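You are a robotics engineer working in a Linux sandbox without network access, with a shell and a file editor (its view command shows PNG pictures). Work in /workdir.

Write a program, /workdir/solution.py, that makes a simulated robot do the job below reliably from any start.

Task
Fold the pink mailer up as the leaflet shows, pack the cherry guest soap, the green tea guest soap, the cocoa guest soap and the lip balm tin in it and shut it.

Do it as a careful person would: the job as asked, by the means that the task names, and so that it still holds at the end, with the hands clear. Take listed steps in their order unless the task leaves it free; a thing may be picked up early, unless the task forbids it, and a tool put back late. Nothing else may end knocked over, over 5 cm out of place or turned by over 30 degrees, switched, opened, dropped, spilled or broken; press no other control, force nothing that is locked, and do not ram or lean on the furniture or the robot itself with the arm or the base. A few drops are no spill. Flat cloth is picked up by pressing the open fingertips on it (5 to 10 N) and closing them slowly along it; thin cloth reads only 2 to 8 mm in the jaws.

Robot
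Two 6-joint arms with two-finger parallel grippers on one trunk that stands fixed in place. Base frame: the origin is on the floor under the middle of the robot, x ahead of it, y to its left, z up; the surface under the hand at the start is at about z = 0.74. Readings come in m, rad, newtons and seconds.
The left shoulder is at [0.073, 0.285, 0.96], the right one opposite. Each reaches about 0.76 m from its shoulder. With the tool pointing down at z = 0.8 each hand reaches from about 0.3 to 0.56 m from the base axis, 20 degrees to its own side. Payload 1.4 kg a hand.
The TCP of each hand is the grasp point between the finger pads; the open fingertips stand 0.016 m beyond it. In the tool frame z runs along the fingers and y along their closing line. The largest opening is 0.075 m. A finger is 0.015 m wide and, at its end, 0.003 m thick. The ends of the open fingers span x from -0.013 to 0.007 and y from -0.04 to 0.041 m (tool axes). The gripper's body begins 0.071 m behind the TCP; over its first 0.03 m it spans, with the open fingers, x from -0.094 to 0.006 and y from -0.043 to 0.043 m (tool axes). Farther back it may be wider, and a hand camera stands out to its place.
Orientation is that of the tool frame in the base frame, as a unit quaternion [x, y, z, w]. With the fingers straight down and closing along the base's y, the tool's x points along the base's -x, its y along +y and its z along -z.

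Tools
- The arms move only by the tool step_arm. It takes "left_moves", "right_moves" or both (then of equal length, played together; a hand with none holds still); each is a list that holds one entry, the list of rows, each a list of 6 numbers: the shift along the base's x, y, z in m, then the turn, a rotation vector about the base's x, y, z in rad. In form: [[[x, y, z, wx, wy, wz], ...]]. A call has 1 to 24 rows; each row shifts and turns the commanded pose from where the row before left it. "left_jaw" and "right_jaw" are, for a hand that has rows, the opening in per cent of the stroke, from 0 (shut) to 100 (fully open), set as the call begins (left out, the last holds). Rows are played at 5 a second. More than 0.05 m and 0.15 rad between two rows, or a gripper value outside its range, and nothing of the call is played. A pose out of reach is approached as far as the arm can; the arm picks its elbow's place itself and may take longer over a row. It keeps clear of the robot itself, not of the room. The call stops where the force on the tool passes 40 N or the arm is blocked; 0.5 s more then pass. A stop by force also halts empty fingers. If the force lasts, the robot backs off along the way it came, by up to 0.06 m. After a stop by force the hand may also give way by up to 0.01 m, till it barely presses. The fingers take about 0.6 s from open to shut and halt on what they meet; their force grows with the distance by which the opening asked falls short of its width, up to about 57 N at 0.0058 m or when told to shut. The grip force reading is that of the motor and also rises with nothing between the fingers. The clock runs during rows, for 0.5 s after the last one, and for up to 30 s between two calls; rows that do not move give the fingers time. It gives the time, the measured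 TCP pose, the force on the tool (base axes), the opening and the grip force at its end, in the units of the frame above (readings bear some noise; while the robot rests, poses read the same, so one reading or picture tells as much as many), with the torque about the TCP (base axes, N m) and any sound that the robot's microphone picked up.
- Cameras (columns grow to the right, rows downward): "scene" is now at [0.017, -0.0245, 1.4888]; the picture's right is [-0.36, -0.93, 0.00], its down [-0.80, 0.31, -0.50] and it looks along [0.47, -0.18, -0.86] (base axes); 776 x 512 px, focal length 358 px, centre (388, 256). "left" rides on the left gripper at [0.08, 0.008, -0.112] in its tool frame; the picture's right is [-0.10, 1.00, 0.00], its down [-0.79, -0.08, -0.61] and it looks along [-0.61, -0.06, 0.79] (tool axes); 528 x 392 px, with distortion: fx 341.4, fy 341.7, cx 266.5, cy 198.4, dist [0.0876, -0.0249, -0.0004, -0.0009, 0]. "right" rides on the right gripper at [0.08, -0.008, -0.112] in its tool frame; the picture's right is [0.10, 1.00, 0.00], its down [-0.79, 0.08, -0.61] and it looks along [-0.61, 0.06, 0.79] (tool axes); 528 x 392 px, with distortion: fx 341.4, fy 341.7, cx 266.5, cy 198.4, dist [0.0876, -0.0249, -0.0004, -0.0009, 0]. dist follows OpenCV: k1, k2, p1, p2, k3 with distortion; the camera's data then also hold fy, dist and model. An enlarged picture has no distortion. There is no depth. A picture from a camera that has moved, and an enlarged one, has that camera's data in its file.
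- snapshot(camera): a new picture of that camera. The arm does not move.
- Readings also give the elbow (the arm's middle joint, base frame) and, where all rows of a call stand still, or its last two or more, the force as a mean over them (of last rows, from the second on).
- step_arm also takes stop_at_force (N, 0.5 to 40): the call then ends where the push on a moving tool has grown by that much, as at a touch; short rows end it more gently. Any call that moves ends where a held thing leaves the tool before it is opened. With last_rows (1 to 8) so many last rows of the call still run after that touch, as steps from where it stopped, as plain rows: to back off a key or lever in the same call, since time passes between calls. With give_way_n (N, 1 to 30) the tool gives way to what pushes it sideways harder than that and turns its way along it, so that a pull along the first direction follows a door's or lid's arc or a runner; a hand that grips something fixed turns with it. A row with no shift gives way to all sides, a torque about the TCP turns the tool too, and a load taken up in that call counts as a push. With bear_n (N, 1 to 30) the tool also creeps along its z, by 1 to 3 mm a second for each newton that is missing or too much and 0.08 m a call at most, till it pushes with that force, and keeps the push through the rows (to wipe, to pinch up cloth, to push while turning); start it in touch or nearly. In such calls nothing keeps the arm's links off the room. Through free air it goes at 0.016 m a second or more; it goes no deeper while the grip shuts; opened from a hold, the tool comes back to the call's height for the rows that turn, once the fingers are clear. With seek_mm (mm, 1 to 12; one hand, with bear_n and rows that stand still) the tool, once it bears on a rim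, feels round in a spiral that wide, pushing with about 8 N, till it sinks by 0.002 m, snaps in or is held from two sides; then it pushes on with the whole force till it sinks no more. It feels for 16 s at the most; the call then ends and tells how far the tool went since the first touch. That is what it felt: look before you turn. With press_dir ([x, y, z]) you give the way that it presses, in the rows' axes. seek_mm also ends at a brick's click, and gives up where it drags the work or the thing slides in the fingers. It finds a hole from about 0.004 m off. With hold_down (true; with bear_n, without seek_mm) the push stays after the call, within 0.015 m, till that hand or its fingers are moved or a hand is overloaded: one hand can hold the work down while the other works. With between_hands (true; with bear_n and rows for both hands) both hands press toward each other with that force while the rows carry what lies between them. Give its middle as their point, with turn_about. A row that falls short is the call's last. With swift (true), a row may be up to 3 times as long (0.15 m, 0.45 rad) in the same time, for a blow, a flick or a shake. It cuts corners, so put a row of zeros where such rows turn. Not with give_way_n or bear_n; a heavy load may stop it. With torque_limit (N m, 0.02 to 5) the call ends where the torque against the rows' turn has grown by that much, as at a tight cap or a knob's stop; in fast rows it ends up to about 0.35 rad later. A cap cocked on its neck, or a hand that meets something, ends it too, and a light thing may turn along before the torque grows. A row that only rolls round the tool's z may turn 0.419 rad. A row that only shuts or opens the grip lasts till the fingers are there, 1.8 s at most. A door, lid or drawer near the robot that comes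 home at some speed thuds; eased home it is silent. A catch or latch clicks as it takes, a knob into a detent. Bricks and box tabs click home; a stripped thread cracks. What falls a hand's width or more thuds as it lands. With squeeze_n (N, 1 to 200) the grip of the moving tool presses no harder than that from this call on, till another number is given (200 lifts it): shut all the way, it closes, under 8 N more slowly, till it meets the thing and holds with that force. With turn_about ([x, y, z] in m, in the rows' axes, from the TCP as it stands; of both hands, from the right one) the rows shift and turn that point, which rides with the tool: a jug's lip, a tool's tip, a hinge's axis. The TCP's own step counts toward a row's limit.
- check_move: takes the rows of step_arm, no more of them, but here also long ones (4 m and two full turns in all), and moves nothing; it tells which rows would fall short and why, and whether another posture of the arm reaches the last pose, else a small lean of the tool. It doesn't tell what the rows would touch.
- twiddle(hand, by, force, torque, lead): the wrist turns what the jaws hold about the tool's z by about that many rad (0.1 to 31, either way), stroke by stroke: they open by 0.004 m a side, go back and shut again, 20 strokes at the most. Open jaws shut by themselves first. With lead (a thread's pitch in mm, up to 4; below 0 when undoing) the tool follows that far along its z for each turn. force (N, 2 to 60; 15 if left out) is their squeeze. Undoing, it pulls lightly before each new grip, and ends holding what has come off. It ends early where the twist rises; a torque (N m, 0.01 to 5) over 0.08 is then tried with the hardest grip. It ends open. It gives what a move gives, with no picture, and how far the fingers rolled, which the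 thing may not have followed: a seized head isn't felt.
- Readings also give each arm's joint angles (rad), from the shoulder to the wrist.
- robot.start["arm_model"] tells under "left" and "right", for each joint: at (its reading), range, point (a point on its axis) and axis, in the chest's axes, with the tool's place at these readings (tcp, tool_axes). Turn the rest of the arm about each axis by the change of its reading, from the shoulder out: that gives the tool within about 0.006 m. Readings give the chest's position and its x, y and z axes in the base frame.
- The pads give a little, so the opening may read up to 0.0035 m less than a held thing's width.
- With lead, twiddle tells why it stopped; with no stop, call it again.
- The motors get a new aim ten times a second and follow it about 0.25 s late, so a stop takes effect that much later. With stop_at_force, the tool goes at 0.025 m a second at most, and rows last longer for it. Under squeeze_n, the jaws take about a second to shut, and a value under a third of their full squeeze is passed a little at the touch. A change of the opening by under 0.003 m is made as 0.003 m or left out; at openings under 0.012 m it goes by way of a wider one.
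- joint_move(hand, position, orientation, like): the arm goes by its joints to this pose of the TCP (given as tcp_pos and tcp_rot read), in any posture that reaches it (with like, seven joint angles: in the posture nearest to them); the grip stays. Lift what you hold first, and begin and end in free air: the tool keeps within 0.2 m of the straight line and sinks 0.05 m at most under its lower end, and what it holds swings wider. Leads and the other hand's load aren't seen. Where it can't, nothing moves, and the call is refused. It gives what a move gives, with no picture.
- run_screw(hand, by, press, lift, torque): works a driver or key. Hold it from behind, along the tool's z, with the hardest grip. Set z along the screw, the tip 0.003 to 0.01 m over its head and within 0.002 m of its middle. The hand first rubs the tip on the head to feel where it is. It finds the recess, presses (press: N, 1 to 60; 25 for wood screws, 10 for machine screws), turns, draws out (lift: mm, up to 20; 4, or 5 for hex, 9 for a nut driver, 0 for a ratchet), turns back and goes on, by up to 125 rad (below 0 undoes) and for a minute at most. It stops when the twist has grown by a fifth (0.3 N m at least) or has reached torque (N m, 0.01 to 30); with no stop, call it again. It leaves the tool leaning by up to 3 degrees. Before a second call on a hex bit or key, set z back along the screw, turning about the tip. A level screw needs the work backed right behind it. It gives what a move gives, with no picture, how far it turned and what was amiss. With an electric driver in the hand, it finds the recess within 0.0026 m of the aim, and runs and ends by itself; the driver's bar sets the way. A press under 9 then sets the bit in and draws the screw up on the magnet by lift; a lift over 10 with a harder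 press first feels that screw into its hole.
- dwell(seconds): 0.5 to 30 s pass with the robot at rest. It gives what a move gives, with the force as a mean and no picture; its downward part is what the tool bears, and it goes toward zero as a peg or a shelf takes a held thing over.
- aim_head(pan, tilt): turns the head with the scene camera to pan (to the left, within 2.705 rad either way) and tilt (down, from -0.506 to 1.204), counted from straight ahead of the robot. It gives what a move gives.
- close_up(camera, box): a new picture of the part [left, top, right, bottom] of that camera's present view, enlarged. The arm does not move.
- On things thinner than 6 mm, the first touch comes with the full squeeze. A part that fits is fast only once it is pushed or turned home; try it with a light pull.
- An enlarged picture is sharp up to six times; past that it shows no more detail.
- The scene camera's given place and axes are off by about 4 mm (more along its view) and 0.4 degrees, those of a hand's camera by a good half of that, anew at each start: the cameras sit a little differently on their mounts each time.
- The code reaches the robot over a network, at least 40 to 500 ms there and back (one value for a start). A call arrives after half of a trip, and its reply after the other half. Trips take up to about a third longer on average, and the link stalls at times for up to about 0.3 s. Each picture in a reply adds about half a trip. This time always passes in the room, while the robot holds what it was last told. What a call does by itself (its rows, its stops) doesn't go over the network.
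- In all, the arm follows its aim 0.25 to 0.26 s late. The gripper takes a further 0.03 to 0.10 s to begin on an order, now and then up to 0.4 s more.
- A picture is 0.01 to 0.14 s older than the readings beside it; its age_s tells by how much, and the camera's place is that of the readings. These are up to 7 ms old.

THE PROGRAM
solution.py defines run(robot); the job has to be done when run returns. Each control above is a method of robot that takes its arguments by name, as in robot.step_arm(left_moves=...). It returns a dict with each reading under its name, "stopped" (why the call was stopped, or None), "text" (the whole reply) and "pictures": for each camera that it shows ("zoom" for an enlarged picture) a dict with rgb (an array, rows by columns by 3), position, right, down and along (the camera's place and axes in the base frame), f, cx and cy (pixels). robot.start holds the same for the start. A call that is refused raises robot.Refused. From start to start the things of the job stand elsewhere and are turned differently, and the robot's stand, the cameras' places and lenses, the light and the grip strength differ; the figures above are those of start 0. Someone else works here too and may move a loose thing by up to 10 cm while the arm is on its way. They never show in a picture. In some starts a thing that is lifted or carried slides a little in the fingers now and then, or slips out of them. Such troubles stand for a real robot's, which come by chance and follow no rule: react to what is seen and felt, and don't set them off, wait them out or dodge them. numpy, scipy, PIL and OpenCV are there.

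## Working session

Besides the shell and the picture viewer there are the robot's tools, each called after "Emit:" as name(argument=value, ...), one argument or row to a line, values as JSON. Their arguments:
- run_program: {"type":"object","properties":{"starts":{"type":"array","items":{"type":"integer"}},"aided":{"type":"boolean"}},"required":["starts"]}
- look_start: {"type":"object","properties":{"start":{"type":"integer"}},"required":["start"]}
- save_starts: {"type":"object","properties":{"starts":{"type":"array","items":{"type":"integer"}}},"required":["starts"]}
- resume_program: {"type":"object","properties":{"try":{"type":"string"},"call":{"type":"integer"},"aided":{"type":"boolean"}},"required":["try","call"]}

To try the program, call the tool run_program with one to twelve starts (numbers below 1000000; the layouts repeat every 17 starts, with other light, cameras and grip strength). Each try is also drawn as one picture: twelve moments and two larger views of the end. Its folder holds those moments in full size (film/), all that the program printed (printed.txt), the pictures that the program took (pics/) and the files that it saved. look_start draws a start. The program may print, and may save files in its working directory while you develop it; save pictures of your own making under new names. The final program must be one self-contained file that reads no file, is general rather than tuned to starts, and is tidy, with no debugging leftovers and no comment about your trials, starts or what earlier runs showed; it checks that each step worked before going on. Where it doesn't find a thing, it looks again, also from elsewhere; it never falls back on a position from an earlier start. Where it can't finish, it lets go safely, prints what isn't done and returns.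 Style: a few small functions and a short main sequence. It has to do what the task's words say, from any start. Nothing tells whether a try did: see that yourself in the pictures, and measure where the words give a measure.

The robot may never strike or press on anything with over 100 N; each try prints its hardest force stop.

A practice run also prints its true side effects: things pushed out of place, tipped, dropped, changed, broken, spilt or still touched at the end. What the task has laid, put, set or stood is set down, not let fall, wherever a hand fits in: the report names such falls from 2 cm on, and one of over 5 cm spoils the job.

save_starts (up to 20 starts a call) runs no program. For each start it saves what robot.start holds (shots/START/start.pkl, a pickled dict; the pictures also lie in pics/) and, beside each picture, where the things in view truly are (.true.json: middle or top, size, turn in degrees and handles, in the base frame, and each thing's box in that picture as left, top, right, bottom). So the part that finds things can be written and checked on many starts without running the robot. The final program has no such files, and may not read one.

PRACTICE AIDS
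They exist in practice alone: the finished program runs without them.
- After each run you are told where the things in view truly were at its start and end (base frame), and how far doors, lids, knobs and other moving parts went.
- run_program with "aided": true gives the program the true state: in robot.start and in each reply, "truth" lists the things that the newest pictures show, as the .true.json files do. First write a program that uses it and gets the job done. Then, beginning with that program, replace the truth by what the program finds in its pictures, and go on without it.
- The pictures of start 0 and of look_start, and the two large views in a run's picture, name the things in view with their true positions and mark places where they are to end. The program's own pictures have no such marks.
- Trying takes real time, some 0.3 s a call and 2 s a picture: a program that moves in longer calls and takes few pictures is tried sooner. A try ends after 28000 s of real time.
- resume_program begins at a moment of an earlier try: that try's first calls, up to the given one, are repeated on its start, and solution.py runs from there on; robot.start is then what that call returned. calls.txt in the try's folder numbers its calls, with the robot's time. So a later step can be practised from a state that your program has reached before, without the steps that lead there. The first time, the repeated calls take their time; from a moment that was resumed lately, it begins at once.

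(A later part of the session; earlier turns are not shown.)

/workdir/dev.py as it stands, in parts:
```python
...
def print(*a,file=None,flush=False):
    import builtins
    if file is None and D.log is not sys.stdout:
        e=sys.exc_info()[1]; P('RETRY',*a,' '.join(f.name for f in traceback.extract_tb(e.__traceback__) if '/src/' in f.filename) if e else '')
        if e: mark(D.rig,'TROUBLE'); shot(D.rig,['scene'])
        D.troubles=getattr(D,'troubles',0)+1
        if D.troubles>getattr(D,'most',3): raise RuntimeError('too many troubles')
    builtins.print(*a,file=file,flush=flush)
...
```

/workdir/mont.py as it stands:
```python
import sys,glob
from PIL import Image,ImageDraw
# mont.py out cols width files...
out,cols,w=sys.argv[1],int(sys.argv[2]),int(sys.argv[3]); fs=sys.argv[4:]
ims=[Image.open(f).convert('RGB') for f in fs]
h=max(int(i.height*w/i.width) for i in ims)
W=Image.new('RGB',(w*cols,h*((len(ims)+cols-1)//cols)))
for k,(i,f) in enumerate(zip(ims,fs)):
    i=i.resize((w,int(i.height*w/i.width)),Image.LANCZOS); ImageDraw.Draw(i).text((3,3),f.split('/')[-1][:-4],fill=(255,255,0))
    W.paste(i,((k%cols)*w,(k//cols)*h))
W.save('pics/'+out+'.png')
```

View /workdir/pics/m.png

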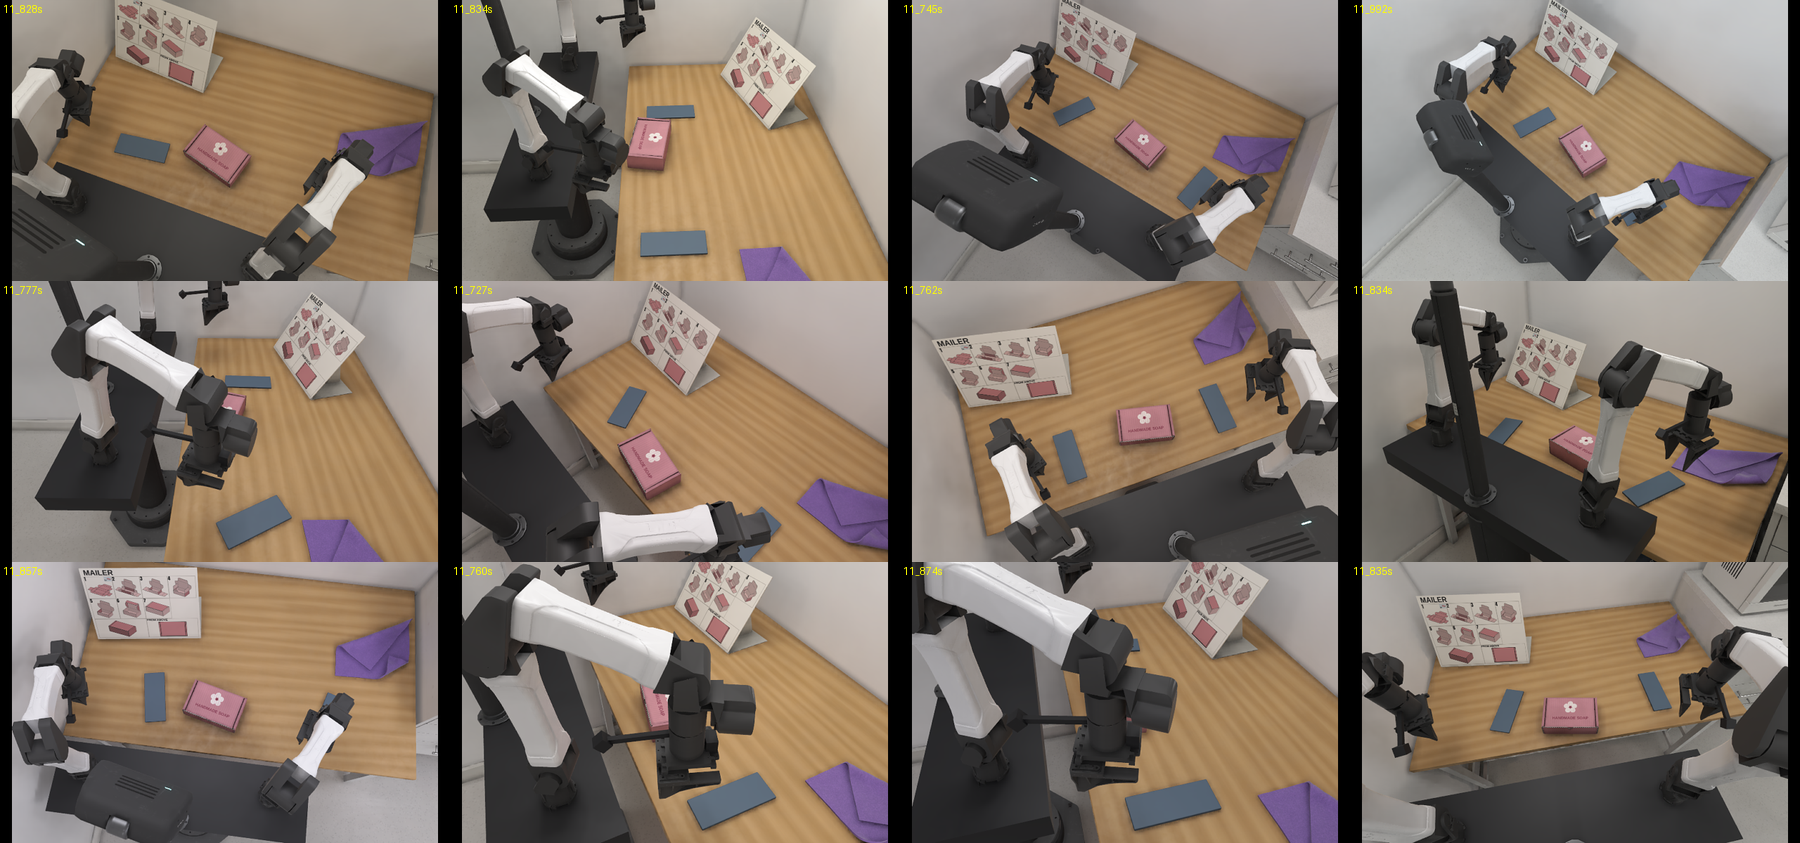

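```bash
cd /workdir && for d in runs/169_start*; do echo "== $d"; cat $d/printed.txt | tail -12; done
```

```text
== runs/169_start243
The mailer is folded, packed and shut.
== runs/169_start244
The mailer is folded, packed and shut.
== runs/169_start245
The mailer is folded, packed and shut.
== runs/169_start246
The mailer is folded, packed and shut.
== runs/169_start247
The mailer is folded, packed and shut.
== runs/169_start248
The mailer is folded, packed and shut.
== runs/169_start249
Trouble: the green tea soap has slipped out.
The mailer is folded, packed and shut.
== runs/169_start250
The mailer is folded, packed and shut.
== runs/169_start251
The mailer is folded, packed and shut.
== runs/169_start252
The mailer is folded, packed and shut.
== runs/169_start253
Trouble: the green tea soap has slipped out.
The mailer is folded, packed and shut.
== runs/169_start254
Trouble: the left hand does not hold the front panel.
Trouble: the green tea soap has slipped out.
The mailer is folded, packed and shut.
```

```bash
cd /workdir && python3 - <<'E'
from PIL import Image
ims=[Image.open(f'runs/169_start{n}/film.png').convert('RGB') for n in (247,250,252,253)]
print([i.size for i in ims])
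E
```

```text
[(1280, 1000), (1280, 1000), (1280, 1000), (1280, 1000)]
```

View /workdir/runs/169_start253/film.png

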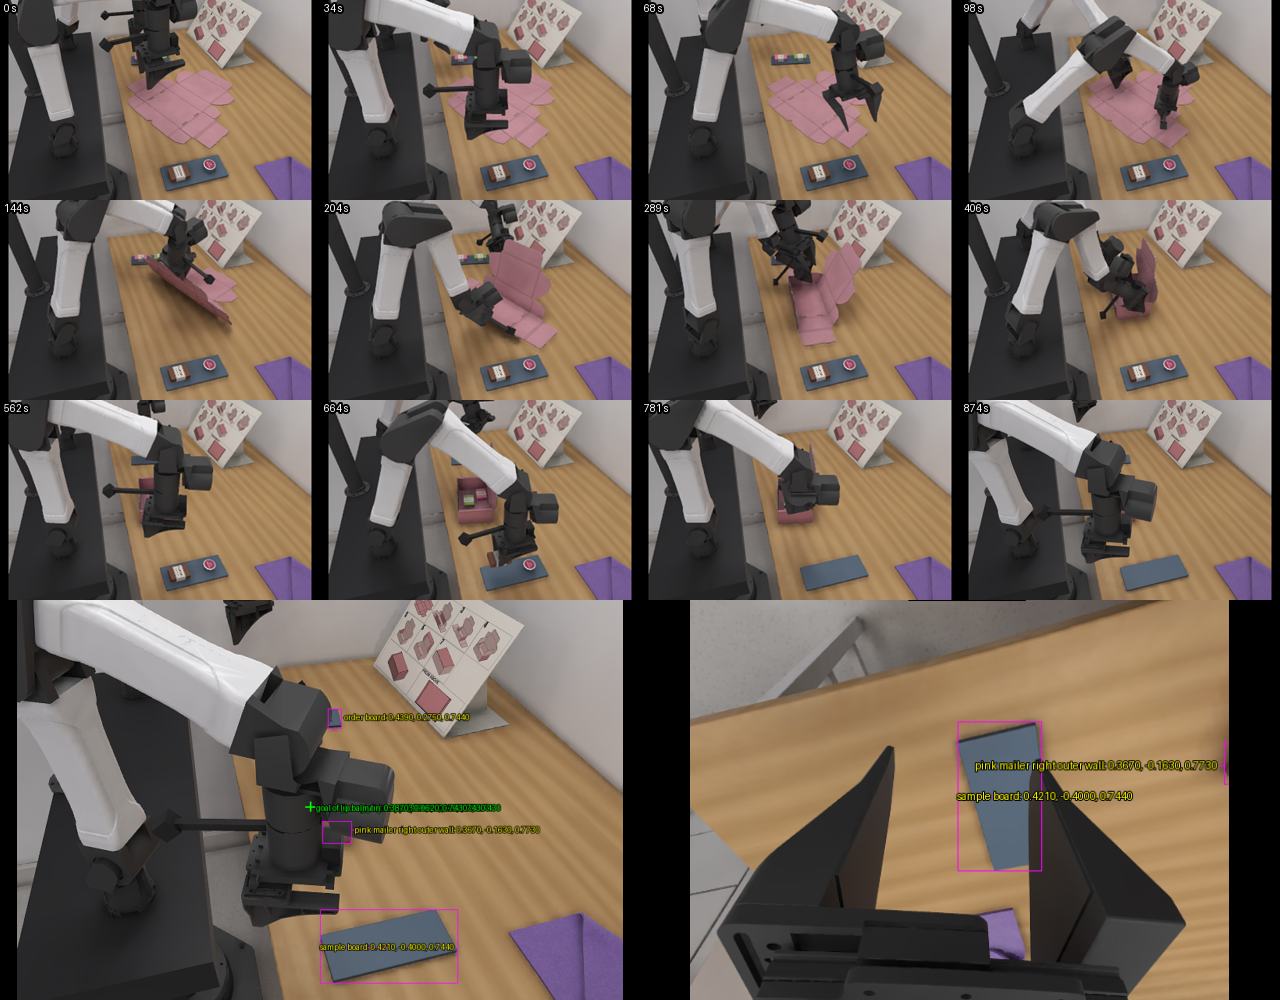

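```bash
cd /workdir && for n in 247 250 252 253; do ls runs/169_start$n/pics/*.png | tail -4; done; F=""; for n in 247 250 252 253; do F="$F $(ls runs/169_start$n/pics/*.png | grep -E 'scene|zoom' | tail -1)"; done; echo $F; python3 mont.py m 2 700 $F
```

```text
runs/169_start247/pics/503_zoom.png
runs/169_start247/pics/504_zoom.png
runs/169_start247/pics/526_zoom.png
runs/169_start247/pics/527_zoom.png
runs/169_start250/pics/496_zoom.png
runs/169_start250/pics/497_zoom.png
runs/169_start250/pics/519_zoom.png
runs/169_start250/pics/520_zoom.png
runs/169_start252/pics/480_zoom.png
runs/169_start252/pics/481_zoom.png
runs/169_start252/pics/502_zoom.png
runs/169_start252/pics/503_zoom.png
runs/169_start253/pics/501_zoom.png
runs/169_start253/pics/502_zoom.png
runs/169_start253/pics/523_zoom.png
runs/169_start253/pics/524_zoom.png
runs/169_start247/pics/527_zoom.png runs/169_start250/pics/520_zoom.png runs/169_start252/pics/503_zoom.png runs/169_start253/pics/524_zoom.png
```

View /workdir/pics/m.png

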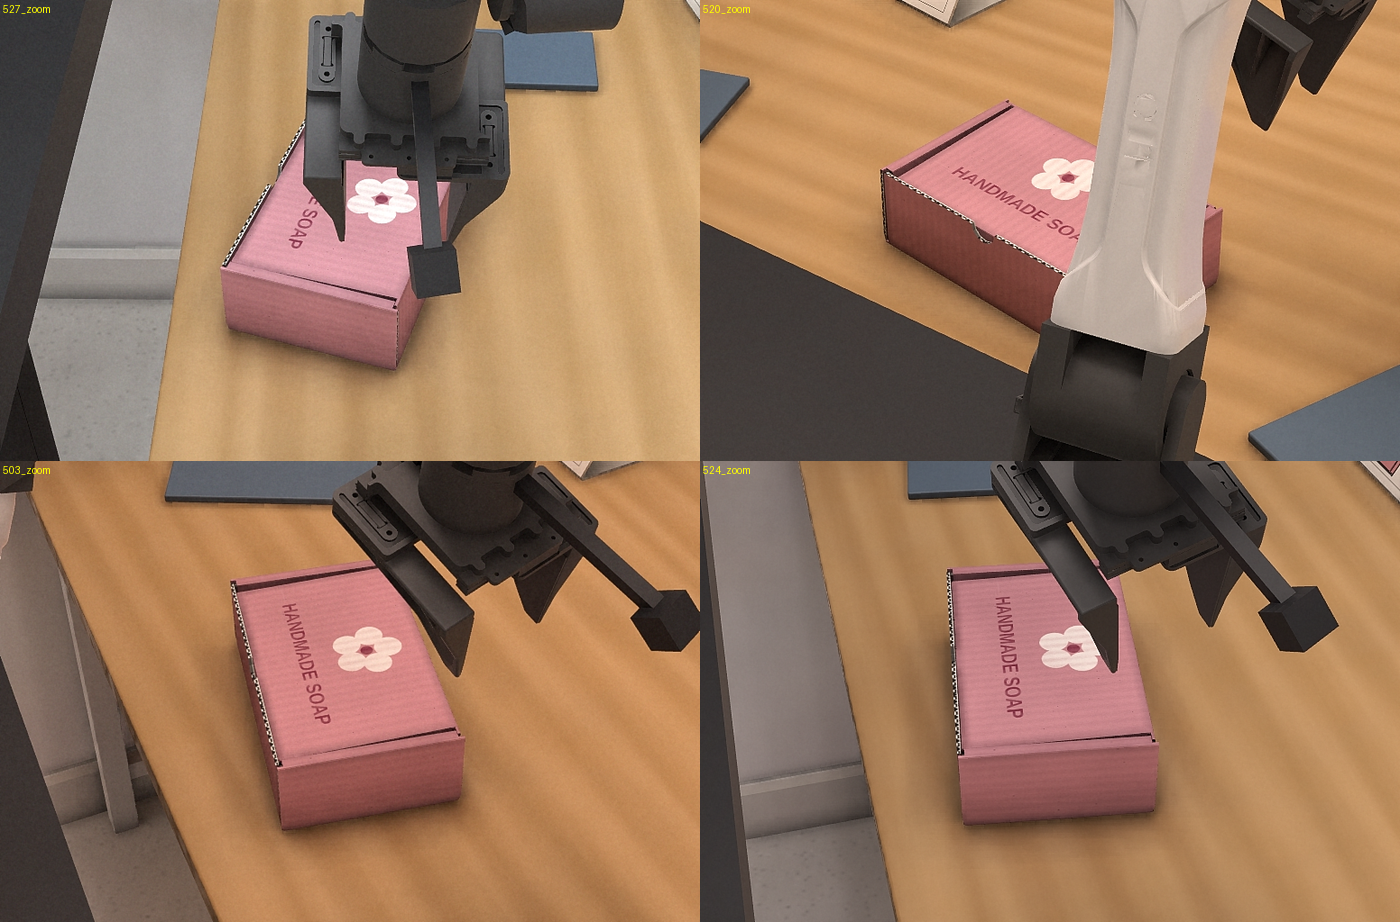

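Emit:
run_program(
  starts=[255,256,257,258,259],
)

```text
start 255: the program ran to its end; ended at 790 s after 474 calls; force stops 0; side effects: none; picture: runs/170_start255/film.png
truly, at the start (base frame, m): pink mailer middle [0.461, -0.183, 0.741], turned -96.0 degrees; cherry guest soap middle [0.39, 0.135, 0.757], turned -88.0 degrees; pink mailer inside top [0.465, -0.183, 0.743], turned -96.0 degrees; green tea guest soap middle [0.489, 0.139, 0.757], turned -88.0 degrees; cocoa guest soap middle [0.352, -0.506, 0.757], turned -110.0 degrees; lip balm tin middle [0.446, -0.54, 0.757], turned -110.0 degrees; pink mailer left front ear middle [0.38, -0.045, 0.741], turned to -0.0 degrees (shut 90.0, open 0.0); pink mailer right front ear middle [0.354, -0.301, 0.741], turned to -0.0 degrees (shut 90.0, open 0.0); order board middle [0.439, 0.137, 0.744], turned -88.0 degrees; pink mailer front wall middle [0.366, -0.173, 0.741], turned to 0.0 degrees (shut 90.0, open 0.0); pink mailer left inner wall middle [0.481, 0.021, 0.741], turned to 0.0 degrees (shut 90.0, open 0.0); pink mailer left wall top middle [0.478, -0.014, 0.741], turned to 0.0 degrees (shut 90.0, open 0.0); pink mailer left outer wall middle [0.474, -0.048, 0.741], turned to 0.0 degrees (shut 90.0, open 0.0); pink mailer right outer wall middle [0.448, -0.317, 0.741], turned to 0.0 degrees (shut 90.0, open 0.0); pink mailer right wall top middle [0.444, -0.352, 0.741], turned to 0.0 degrees (shut 90.0, open 0.0); pink mailer right inner wall middle [0.441, -0.386, 0.741], turned to 0.0 degrees (shut 90.0, open 0.0)
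truly, at the end (base frame, m): pink mailer middle [0.378, -0.073, 0.741], turned -101.0 degrees; cherry guest soap middle [0.422, -0.037, 0.752], turned 178.0 degrees; pink mailer inside top [0.382, -0.074, 0.743], turned -101.0 degrees; green tea guest soap middle [0.365, -0.059, 0.752], turned 162.0 degrees; sample board middle [0.399, -0.523, 0.744], turned -110.0 degrees; pink mailer right wall top middle [0.358, -0.171, 0.805], turned to 90.0 degrees (shut 90.0, open 0.0); pink mailer right outer wall middle [0.358, -0.174, 0.773], turned to 89.6 degrees (shut 90.0, open 0.0); pink mailer right front ear middle [0.323, -0.164, 0.772], turned to 89.6 degrees (shut 90.0, open 0.0); pink mailer right inner wall middle [0.359, -0.167, 0.773], turned to 89.3 degrees (shut 90.0, open 0.0); pink mailer right lid wing middle [0.36, -0.163, 0.779], turned to 89.1 degrees (shut 90.0, open 0.0); pink mailer right back ear middle [0.392, -0.178, 0.771], turned to 89.6 degrees (shut 90.0, open 0.0); order board middle [0.439, 0.137, 0.744], turned -88.0 degrees; pink mailer left wall top middle [0.398, 0.025, 0.804], turned to 90.8 degrees (shut 90.0, open 0.0); pink mailer left front ear middle [0.362, 0.032, 0.772], turned to 89.6 degrees (shut 90.0, open 0.0); pink mailer lid middle [0.378, -0.073, 0.802], turned to 90.9 degrees (shut 90.0, open 0.0); pink mailer left outer wall middle [0.398, 0.029, 0.773], turned to 89.6 degrees (shut 90.0, open 0.0)
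truly, parts that move: pink mailer left front ear turns from 90 (shut) to 0 (open) degrees: -0 at the start, -0 to 152.8 on the way, 89.6 at the end; pink mailer right front ear turns from 90 (shut) to 0 (open) degrees: -0 at the start, -0 to 157.1 on the way, 89.6 at the end; pink mailer front wall turns from 90 (shut) to 0 (open) degrees: 0 at the start, 0 to 90 on the way, 89.2 at the end; pink mailer left inner wall turns from 90 (shut) to 0 (open) degrees: 0 at the start, 0 to 107.6 on the way, 88.5 at the end; pink mailer left wall top turns from 90 (shut) to 0 (open) degrees: 0 at the start, 0 to 98.4 on the way, 90.8 at the end; pink mailer left outer wall turns from 90 (shut) to 0 (open) degrees: 0 at the start, 0 to 90.4 on the way, 89.6 at the end; pink mailer right outer wall turns from 90 (shut) to 0 (open) degrees: 0 at the start, 0 to 90.4 on the way, 89.6 at the end; pink mailer right wall top turns from 90 (shut) to 0 (open) degrees: 0 at the start, 0 to 98.3 on the way, 90 at the end
The mailer is folded, packed and shut.

start 256: the program ran to its end; ended at 872 s after 460 calls; force stops 0; side effects: none; picture: runs/170_start256/film.png
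truly, at the start (base frame, m): pink mailer middle [0.461, 0.047, 0.741], turned -68.0 degrees; cherry guest soap middle [0.43, 0.373, 0.757], turned -103.0 degrees; pink mailer inside top [0.465, 0.048, 0.743], turned -68.0 degrees; green tea guest soap middle [0.527, 0.349, 0.757], turned -103.0 degrees; cocoa guest soap middle [0.421, -0.3, 0.757], turned -90.0 degrees; lip balm tin middle [0.521, -0.3, 0.757], turned -90.0 degrees; pink mailer left front ear middle [0.325, 0.131, 0.741], turned to -0.0 degrees (shut 90.0, open 0.0); pink mailer left outer wall middle [0.41, 0.172, 0.741], turned to 0.0 degrees (shut 90.0, open 0.0); pink mailer left wall top middle [0.397, 0.204, 0.741], turned to 0.0 degrees (shut 90.0, open 0.0); pink mailer left inner wall middle [0.384, 0.236, 0.741], turned to 0.0 degrees (shut 90.0, open 0.0); pink mailer left back ear middle [0.5, 0.201, 0.741], turned to 0.0 degrees (shut 90.0, open 0.0); pink mailer front wall middle [0.373, 0.011, 0.741], turned to 0.0 degrees (shut 90.0, open 0.0); pink mailer right front ear middle [0.422, -0.108, 0.741], turned to -0.0 degrees (shut 90.0, open 0.0); pink mailer back wall middle [0.55, 0.083, 0.741], turned to -0.0 degrees (shut 90.0, open 0.0); order board middle [0.479, 0.361, 0.744], turned -103.0 degrees; pink mailer left lid wing middle [0.595, 0.225, 0.741], turned to 0.0 degrees (shut 90.0, open 0.0)
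truly, at the end (base frame, m): pink mailer middle [0.398, 0.03, 0.741], turned -84.0 degrees; cherry guest soap middle [0.426, 0.08, 0.752], turned -168.0 degrees; pink mailer inside top [0.402, 0.03, 0.743], turned -84.0 degrees; green tea guest soap middle [0.376, 0.041, 0.752], turned -176.0 degrees; sample board middle [0.471, -0.3, 0.744], turned -90.0 degrees; order board middle [0.479, 0.361, 0.744], turned -103.0 degrees; pink mailer right wall top middle [0.408, -0.07, 0.804], turned to 90.7 degrees (shut 90.0, open 0.0); pink mailer right front ear middle [0.373, -0.074, 0.772], turned to 89.6 degrees (shut 90.0, open 0.0); pink mailer left wall top middle [0.388, 0.129, 0.805], turned to 90.2 degrees (shut 90.0, open 0.0); pink mailer left front ear middle [0.352, 0.126, 0.772], turned to 89.6 degrees (shut 90.0, open 0.0); pink mailer right outer wall middle [0.409, -0.073, 0.773], turned to 89.6 degrees (shut 90.0, open 0.0); pink mailer right inner wall middle [0.408, -0.066, 0.773], turned to 88.7 degrees (shut 90.0, open 0.0); pink mailer left outer wall middle [0.388, 0.133, 0.773], turned to 89.6 degrees (shut 90.0, open 0.0); pink mailer right lid wing middle [0.407, -0.062, 0.779], turned to 89.1 degrees (shut 90.0, open 0.0); pink mailer left inner wall middle [0.388, 0.125, 0.773], turned to 89.2 degrees (shut 90.0, open 0.0); pink mailer left lid wing middle [0.389, 0.121, 0.779], turned to 89.1 degrees (shut 90.0, open 0.0)
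truly, parts that move: pink mailer left front ear turns from 90 (shut) to 0 (open) degrees: -0 at the start, -0 to 155.1 on the way, 89.6 at the end; pink mailer left outer wall turns from 90 (shut) to 0 (open) degrees: 0 at the start, 0 to 90.4 on the way, 89.6 at the end; pink mailer left wall top turns from 90 (shut) to 0 (open) degrees: 0 at the start, -1.8 to 98.3 on the way, 90.2 at the end; pink mailer left inner wall turns from 90 (shut) to 0 (open) degrees: 0 at the start, -1.6 to 107.7 on the way, 89.2 at the end; pink mailer left back ear turns from 90 (shut) to 0 (open) degrees: 0 at the start, -6.7 to 156.3 on the way, 89.6 at the end; pink mailer front wall turns from 90 (shut) to 0 (open) degrees: 0 at the start, 0 to 90.9 on the way, 89.2 at the end; pink mailer right front ear turns from 90 (shut) to 0 (open) degrees: -0 at the start, -0 to 152.4 on the way, 89.6 at the end; pink mailer back wall turns from 90 (shut) to 0 (open) degrees: -0 at the start, -0 to 139 on the way, 91.2 at the end
The mailer is folded, packed and shut.

start 257: the program ran to its end; ended at 734 s after 460 calls; force stops 0; side effects: none; picture: runs/170_start257/film.png
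truly, at the start (base frame, m): pink mailer middle [0.305, -0.045, 0.741], turned -108.0 degrees; cherry guest soap middle [0.33, 0.339, 0.757], turned -121.0 degrees; pink mailer inside top [0.308, -0.046, 0.743], turned -108.0 degrees; green tea guest soap middle [0.415, 0.287, 0.757], turned -121.0 degrees; cocoa guest soap middle [0.363, -0.349, 0.757], turned 130.0 degrees; lip balm tin middle [0.287, -0.413, 0.757], turned 130.0 degrees; pink mailer right back ear middle [0.355, -0.196, 0.741], turned to 0.0 degrees (shut 90.0, open 0.0); pink mailer right outer wall middle [0.264, -0.173, 0.741], turned to 0.0 degrees (shut 90.0, open 0.0); pink mailer right wall top middle [0.253, -0.206, 0.741], turned to 0.0 degrees (shut 90.0, open 0.0); pink mailer right lid wing middle [0.451, -0.212, 0.741], turned to 0.0 degrees (shut 90.0, open 0.0); pink mailer left front ear middle [0.254, 0.107, 0.741], turned to -0.0 degrees (shut 90.0, open 0.0); pink mailer right inner wall middle [0.243, -0.239, 0.741], turned to 0.0 degrees (shut 90.0, open 0.0); pink mailer back wall middle [0.396, -0.074, 0.741], turned to -0.0 degrees (shut 90.0, open 0.0); pink mailer left outer wall middle [0.345, 0.084, 0.741], turned to 0.0 degrees (shut 90.0, open 0.0); pink mailer front wall middle [0.214, -0.016, 0.741], turned to 0.0 degrees (shut 90.0, open 0.0); pink mailer left wall top middle [0.356, 0.117, 0.741], turned to 0.0 degrees (shut 90.0, open 0.0)
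truly, at the end (base frame, m): pink mailer middle [0.362, 0.002, 0.742], turned -83.0 degrees; cherry guest soap middle [0.388, 0.054, 0.752], turned -166.0 degrees; pink mailer inside top [0.366, 0.002, 0.743], turned -83.0 degrees; green tea guest soap middle [0.339, 0.012, 0.752], turned -174.0 degrees; sample board middle [0.325, -0.381, 0.744], turned 130.0 degrees; order board middle [0.373, 0.313, 0.744], turned -121.0 degrees; pink mailer right wall top middle [0.374, -0.098, 0.804], turned to 94.9 degrees (shut 90.0, open 0.0); pink mailer right outer wall middle [0.374, -0.101, 0.773], turned to 89.6 degrees (shut 90.0, open 0.0); pink mailer right inner wall middle [0.373, -0.095, 0.773], turned to 85.5 degrees (shut 90.0, open 0.0); pink mailer right lid wing middle [0.373, -0.091, 0.779], turned to 88.0 degrees (shut 90.0, open 0.0); pink mailer right back ear middle [0.408, -0.094, 0.771], turned to 89.6 degrees (shut 90.0, open 0.0); pink mailer left wall top middle [0.35, 0.101, 0.804], turned to 91.4 degrees (shut 90.0, open 0.0); pink mailer left outer wall middle [0.35, 0.104, 0.773], turned to 89.6 degrees (shut 90.0, open 0.0); pink mailer left front ear middle [0.315, 0.097, 0.772], turned to 89.6 degrees (shut 90.0, open 0.0); pink mailer left inner wall middle [0.351, 0.097, 0.773], turned to 88.0 degrees (shut 90.0, open 0.0); pink mailer left back ear middle [0.385, 0.105, 0.771], turned to 89.6 degrees (shut 90.0, open 0.0)
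truly, parts that move: pink mailer right back ear turns from 90 (shut) to 0 (open) degrees: 0 at the start, -5.5 to 153.9 on the way, 89.6 at the end; pink mailer right outer wall turns from 90 (shut) to 0 (open) degrees: 0 at the start, 0 to 90.4 on the way, 89.6 at the end; pink mailer right wall top turns from 90 (shut) to 0 (open) degrees: 0 at the start, -0.1 to 98.3 on the way, 94.9 at the end; pink mailer right lid wing turns from 90 (shut) to 0 (open) degrees: 0 at the start, -0.5 to 140 on the way, 88 at the end; pink mailer left front ear turns from 90 (shut) to 0 (open) degrees: -0 at the start, -0 to 155.3 on the way, 89.6 at the end; pink mailer right inner wall turns from 90 (shut) to 0 (open) degrees: 0 at the start, 0 to 106.7 on the way, 85.5 at the end; pink mailer back wall turns from 90 (shut) to 0 (open) degrees: -0 at the start, -0 to 119 on the way, 91.2 at the end; pink mailer left outer wall turns from 90 (shut) to 0 (open) degrees: 0 at the start, 0 to 90.4 on the way, 89.6 at the end
The mailer is folded, packed and shut.

start 258: the program ran to its end; ended at 841 s after 520 calls; force stops 0; side effects: none; picture: runs/170_start258/film.png
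truly, at the start (base frame, m): pink mailer middle [0.432, -0.198, 0.741], turned -74.0 degrees; cherry guest soap middle [0.451, 0.137, 0.757], turned -116.0 degrees; pink mailer inside top [0.436, -0.197, 0.743], turned -74.0 degrees; green tea guest soap middle [0.541, 0.094, 0.757], turned -116.0 degrees; cocoa guest soap middle [0.371, -0.5, 0.757], turned -90.0 degrees; lip balm tin middle [0.471, -0.5, 0.757], turned -90.0 degrees; sample board middle [0.421, -0.5, 0.744], turned -90.0 degrees; pink mailer right front ear middle [0.376, -0.347, 0.741], turned to -0.0 degrees (shut 90.0, open 0.0); order board middle [0.496, 0.116, 0.744], turned -116.0 degrees; pink mailer right inner wall middle [0.488, -0.394, 0.741], turned to 0.0 degrees (shut 90.0, open 0.0); pink mailer right wall top middle [0.478, -0.361, 0.741], turned to 0.0 degrees (shut 90.0, open 0.0); pink mailer front wall middle [0.34, -0.224, 0.741], turned to 0.0 degrees (shut 90.0, open 0.0); pink mailer right outer wall middle [0.469, -0.328, 0.741], turned to 0.0 degrees (shut 90.0, open 0.0); pink mailer left inner wall middle [0.376, -0.001, 0.741], turned to 0.0 degrees (shut 90.0, open 0.0)
truly, at the end (base frame, m): cherry guest soap middle [0.405, -0.037, 0.752], turned 166.0 degrees; green tea guest soap middle [0.347, -0.06, 0.752], turned 158.0 degrees; sample board middle [0.421, -0.5, 0.744], turned -90.0 degrees; pink mailer right wall top middle [0.328, -0.173, 0.805], turned to 90.0 degrees (shut 90.0, open 0.0); pink mailer right outer wall middle [0.327, -0.176, 0.773], turned to 89.6 degrees (shut 90.0, open 0.0); pink mailer right lid wing middle [0.33, -0.165, 0.779], turned to 89.1 degrees (shut 90.0, open 0.0); order board middle [0.496, 0.116, 0.744], turned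 -116.0 degrees; pink mailer left wall top middle [0.384, 0.02, 0.805], turned to 89.5 degrees (shut 90.0, open 0.0); pink mailer lid middle [0.356, -0.077, 0.802], turned to 90.9 degrees (shut 90.0, open 0.0); pink mailer left inner wall middle [0.383, 0.016, 0.774], turned to 89.9 degrees (shut 90.0, open 0.0); pink mailer left lid wing middle [0.382, 0.012, 0.779], turned to 89.1 degrees (shut 90.0, open 0.0); pink mailer front wall middle [0.294, -0.059, 0.773], turned to 89.2 degrees (shut 90.0, open 0.0); pink mailer tuck flap middle [0.297, -0.059, 0.772], turned to 88.7 degrees (shut 90.0, open 0.0); pink mailer back wall middle [0.417, -0.094, 0.773], turned to 91.2 degrees (shut 90.0, open 0.0)
truly, parts that move: pink mailer right front ear turns from 90 (shut) to 0 (open) degrees: -0 at the start, -0 to 158.7 on the way, 89.6 at the end; pink mailer right inner wall turns from 90 (shut) to 0 (open) degrees: 0 at the start, -1.4 to 109.4 on the way, 89.3 at the end; pink mailer right wall top turns from 90 (shut) to 0 (open) degrees: 0 at the start, -1.4 to 98 on the way, 90 at the end; pink mailer front wall turns from 90 (shut) to 0 (open) degrees: 0 at the start, 0 to 89.8 on the way, 89.2 at the end; pink mailer right outer wall turns from 90 (shut) to 0 (open) degrees: 0 at the start, 0 to 90.4 on the way, 89.6 at the end; pink mailer left inner wall turns from 90 (shut) to 0 (open) degrees: 0 at the start, -1.6 to 110.6 on the way, 89.9 at the end; pink mailer left wall top turns from 90 (shut) to 0 (open) degrees: 0 at the start, -1.6 to 91.3 on the way, 89.5 at the end; pink mailer left front ear turns from 90 (shut) to 0 (open) degrees: -0 at the start, -0 to 154.6 on the way, 89.6 at the end
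Trouble: the cherry soap is not found.
The mailer is folded, packed and shut.

start 259: the program ran to its end; ended at 801 s after 457 calls; force stops 0; side effects: none; picture: runs/170_start259/film.png
truly, at the start (base frame, m): pink mailer middle [0.362, -0.065, 0.741], turned -116.0 degrees; cherry guest soap middle [0.425, 0.294, 0.757], turned 129.0 degrees; pink mailer inside top [0.366, -0.066, 0.743], turned -116.0 degrees; green tea guest soap middle [0.348, 0.23, 0.757], turned 129.0 degrees; cocoa guest soap middle [0.361, -0.372, 0.757], turned 97.0 degrees; lip balm tin middle [0.262, -0.385, 0.757], turned 97.0 degrees; pink mailer right outer wall middle [0.303, -0.186, 0.741], turned to 0.0 degrees (shut 90.0, open 0.0); pink mailer right wall top middle [0.288, -0.217, 0.741], turned to 0.0 degrees (shut 90.0, open 0.0); pink mailer right back ear middle [0.391, -0.221, 0.741], turned to 0.0 degrees (shut 90.0, open 0.0); pink mailer right inner wall middle [0.273, -0.248, 0.741], turned to 0.0 degrees (shut 90.0, open 0.0); pink mailer right front ear middle [0.222, -0.139, 0.741], turned to -0.0 degrees (shut 90.0, open 0.0); pink mailer back wall middle [0.449, -0.106, 0.741], turned to -0.0 degrees (shut 90.0, open 0.0); pink mailer right lid wing middle [0.484, -0.252, 0.741], turned to 0.0 degrees (shut 90.0, open 0.0); sample board middle [0.311, -0.378, 0.744], turned 97.0 degrees; pink mailer left front ear middle [0.334, 0.092, 0.741], turned to -0.0 degrees (shut 90.0, open 0.0); pink mailer front wall middle [0.277, -0.023, 0.741], turned to 0.0 degrees (shut 90.0, open 0.0)
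truly, at the end (base frame, m): pink mailer middle [0.36, -0.049, 0.741], turned -96.0 degrees; cherry guest soap middle [0.393, -0.006, 0.752], turned -6.0 degrees; pink mailer inside top [0.364, -0.05, 0.743], turned -96.0 degrees; green tea guest soap middle [0.34, -0.035, 0.752], turned -7.0 degrees; sample board middle [0.311, -0.378, 0.744], turned 97.0 degrees; order board middle [0.393, 0.256, 0.744], turned 132.0 degrees; pink mailer right wall top middle [0.349, -0.149, 0.805], turned to 89.6 degrees (shut 90.0, open 0.0); pink mailer right front ear middle [0.313, -0.145, 0.772], turned to 89.6 degrees (shut 90.0, open 0.0); pink mailer right outer wall middle [0.349, -0.152, 0.773], turned to 89.6 degrees (shut 90.0, open 0.0); pink mailer left wall top middle [0.37, 0.05, 0.805], turned to 88.6 degrees (shut 90.0, open 0.0); pink mailer right lid wing middle [0.35, -0.141, 0.779], turned to 89.1 degrees (shut 90.0, open 0.0); pink mailer left front ear middle [0.335, 0.054, 0.772], turned to 89.6 degrees (shut 90.0, open 0.0); pink mailer right back ear middle [0.383, -0.153, 0.771], turned to 89.6 degrees (shut 90.0, open 0.0); pink mailer left outer wall middle [0.371, 0.054, 0.773], turned to 89.6 degrees (shut 90.0, open 0.0); pink mailer left inner wall middle [0.37, 0.047, 0.774], turned to 90.7 degrees (shut 90.0, open 0.0); pink mailer left lid wing middle [0.369, 0.043, 0.779], turned to 89.1 degrees (shut 90.0, open 0.0)
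truly, parts that move: pink mailer right outer wall turns from 90 (shut) to 0 (open) degrees: 0 at the start, 0 to 90.4 on the way, 89.6 at the end; pink mailer right wall top turns from 90 (shut) to 0 (open) degrees: 0 at the start, -0.4 to 98.6 on the way, 89.6 at the end; pink mailer right back ear turns from 90 (shut) to 0 (open) degrees: 0 at the start, -6.4 to 160.7 on the way, 89.6 at the end; pink mailer right inner wall turns from 90 (shut) to 0 (open) degrees: 0 at the start, -1.1 to 108.4 on the way, 89.8 at the end; pink mailer right front ear turns from 90 (shut) to 0 (open) degrees: -0 at the start, -0 to 159.3 on the way, 89.6 at the end; pink mailer back wall turns from 90 (shut) to 0 (open) degrees: -0 at the start, -0 to 138.8 on the way, 91.2 at the end; pink mailer right lid wing turns from 90 (shut) to 0 (open) degrees: 0 at the start, -1.2 to 152.1 on the way, 89.1 at the end; pink mailer left front ear turns from 90 (shut) to 0 (open) degrees: -0 at the start, -0 to 156 on the way, 89.6 at the end
The mailer is folded, packed and shut.
```

```bash
cd /workdir && F=""; for n in 255 256 257 258 259; do F="$F $(ls runs/170_start$n/pics/*.png | grep -E 'scene|zoom' | tail -1)"; done; python3 mont.py m 3 600 $F && cp pics/m.png pics/end170.png; ls runs/170_start258/pics | tr '\n' ' '; echo; grep -n "is not found" solution.py; grep -n "^def run" -A45 solution.py
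```

```text
000_left.json 000_left.png 000_right.json 000_right.png 000_scene.json 000_scene.png 001_zoom.json 001_zoom.png 002_zoom.json 002_zoom.png 005_zoom.json 005_zoom.png 006_zoom.json 006_zoom.png 009_zoom.json 009_zoom.png 011_zoom.json 011_zoom.png 014_zoom.json 014_zoom.png 016_zoom.json 016_zoom.png 019_zoom.json 019_zoom.png 021_zoom.json 021_zoom.png 024_zoom.json 024_zoom.png 026_zoom.json 026_zoom.png 028_zoom.json 028_zoom.png 031_zoom.json 031_zoom.png 035_zoom.json 035_zoom.png 037_zoom.json 037_zoom.png 039_zoom.json 039_zoom.png 042_zoom.json 042_zoom.png 045_zoom.json 045_zoom.png 047_zoom.json 047_zoom.png 049_zoom.json 049_zoom.png 052_zoom.json 052_zoom.png 054_zoom.json 054_zoom.png 058_zoom.json 058_zoom.png 060_zoom.json 060_zoom.png 061_zoom.json 061_zoom.png 065_zoom.json 065_zoom.png 066_zoom.json 066_zoom.png 068_zoom.json 068_zoom.png 069_zoom.json 069_zoom.png 079_zoom.json 079_zoom.png 080_zoom.json 080_zoom.png 081_zoom.json 081_zoom.png 084_zoom.json 084_zoom.png 085_zoom.json 085_zoom.png 087_zoom.json 087_zoom.png 088_zoom.json 088_zoom.png 098_zoom.json 098_zoom.png 099_zoom.json 099_zoom.png 100_zoom.json 100_zoom.png 104_zoom.json 104_zoom.png 105_zoom.json 105_zoom.png 111_zoom.json 111_zoom.png 112_zoom.json 112_zoom.png 133_zoom.json 133_zoom.png 134_zoom.json 134_zoom.png 137_zoom.json 137_zoom.png 138_zoom.json 138_zoom.png 149_zoom.json 149_zoom.png 150_zoom.json 150_zoom.png 170_zoom.json 170_zoom.png 171_zoom.json 171_zoom.png 180_zoom.json 180_zoom.png 181_zoom.json 181_zoom.png 184_zoom.json 184_zoom.png 185_zoom.json 185_zoom.png 192_zoom.json 192_zoom.png 193_zoom.json 193_zoom.png 199_zoom.json 199_zoom.png 200_zoom.json 200_zoom.png 203_zoom.json 203_zoom.png 204_zoom.json 204_zoom.png 214_zoom.json 214_zoom.png 215_zoom.json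 215_zoom.png 219_zoom.json 219_zoom.png 220_zoom.json 220_zoom.png 223_zoom.json 223_zoom.png 224_zoom.json 224_zoom.png 226_zoom.json 226_zoom.png 227_zoom.json 227_zoom.png 232_zoom.json 232_zoom.png 233_zoom.json 233_zoom.png 237_zoom.json 237_zoom.png 238_zoom.json 238_zoom.png 242_zoom.json 242_zoom.png 243_zoom.json 243_zoom.png 250_zoom.json 250_zoom.png 251_zoom.json 251_zoom.png 256_zoom.json 256_zoom.png 257_zoom.json 257_zoom.png 260_zoom.json 260_zoom.png 261_zoom.json 261_zoom.png 271_zoom.json 271_zoom.png 272_zoom.json 272_zoom.png 303_zoom.json 303_zoom.png 304_zoom.json 304_zoom.png 306_zoom.json 306_zoom.png 307_zoom.json 307_zoom.png 318_zoom.json 318_zoom.png 319_zoom.json 319_zoom.png 364_zoom.json 364_zoom.png 365_zoom.json 365_zoom.png 368_zoom.json 368_zoom.png 370_zoom.json 370_zoom.png 372_zoom.json 372_zoom.png 374_zoom.json 374_zoom.png 376_zoom.json 376_zoom.png 378_zoom.json 378_zoom.png 380_zoom.json 380_zoom.png 383_zoom.json 383_zoom.png 386_zoom.json 386_zoom.png 389_zoom.json 389_zoom.png 391_zoom.json 391_zoom.png 393_zoom.json 393_zoom.png 397_zoom.json 397_zoom.png 398_zoom.json 398_zoom.png 400_zoom.json 400_zoom.png 403_zoom.json 403_zoom.png 411_zoom.json 411_zoom.png 412_zoom.json 412_zoom.png 418_zoom.json 418_zoom.png 422_zoom.json 422_zoom.png 426_zoom.json 426_zoom.png 435_zoom.json 435_zoom.png 436_zoom.json 436_zoom.png 442_zoom.json 442_zoom.png 444_zoom.json 444_zoom.png 447_zoom.json 447_zoom.png 456_zoom.json 456_zoom.png 457_zoom.json 457_zoom.png 459_zoom.json 459_zoom.png 460_zoom.json 460_zoom.png 466_zoom.json 466_zoom.png 471_zoom.json 471_zoom.png 473_zoom.json 473_zoom.png 482_zoom.json 482_zoom.png 483_zoom.json 483_zoom.png 489_zoom.json 489_zoom.png 495_zoom.json 495_zoom.png 496_zoom.json 496_zoom.png 501_zoom.json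 501_zoom.png 502_zoom.json 502_zoom.png 507_zoom.json 507_zoom.png 508_zoom.json 508_zoom.png 518_zoom.json 518_zoom.png 519_zoom.json 519_zoom.png 524_zoom.json 524_zoom.png 525_zoom.json 525_zoom.png 530_zoom.json 530_zoom.png 531_zoom.json 531_zoom.png 543_zoom.json 543_zoom.png 544_zoom.json 544_zoom.png 546_zoom.json 546_zoom.png 547_zoom.json 547_zoom.png 569_zoom.json 569_zoom.png 570_zoom.json 570_zoom.png 
959:    raise Trouble("the mailer is not found")
1641:    raise Trouble(f"the {name} is not found")
1922:def run(robot):
1923-    rig = Rig(robot)
1924-    steps = [(find_things, "finding the mailer"), (fold_box, "folding it"), (pack_goods, "packing it"), (close_box, "shutting it")]
1925-    while steps and attempt(rig, steps[0][0]):
1926-        steps.pop(0)
1927-    clear_hands(rig, keep_hold=False)
1928-    print("Not done: " + ", ".join(what for _, what in steps) + "." if steps else "The mailer is folded, packed and shut.")
```

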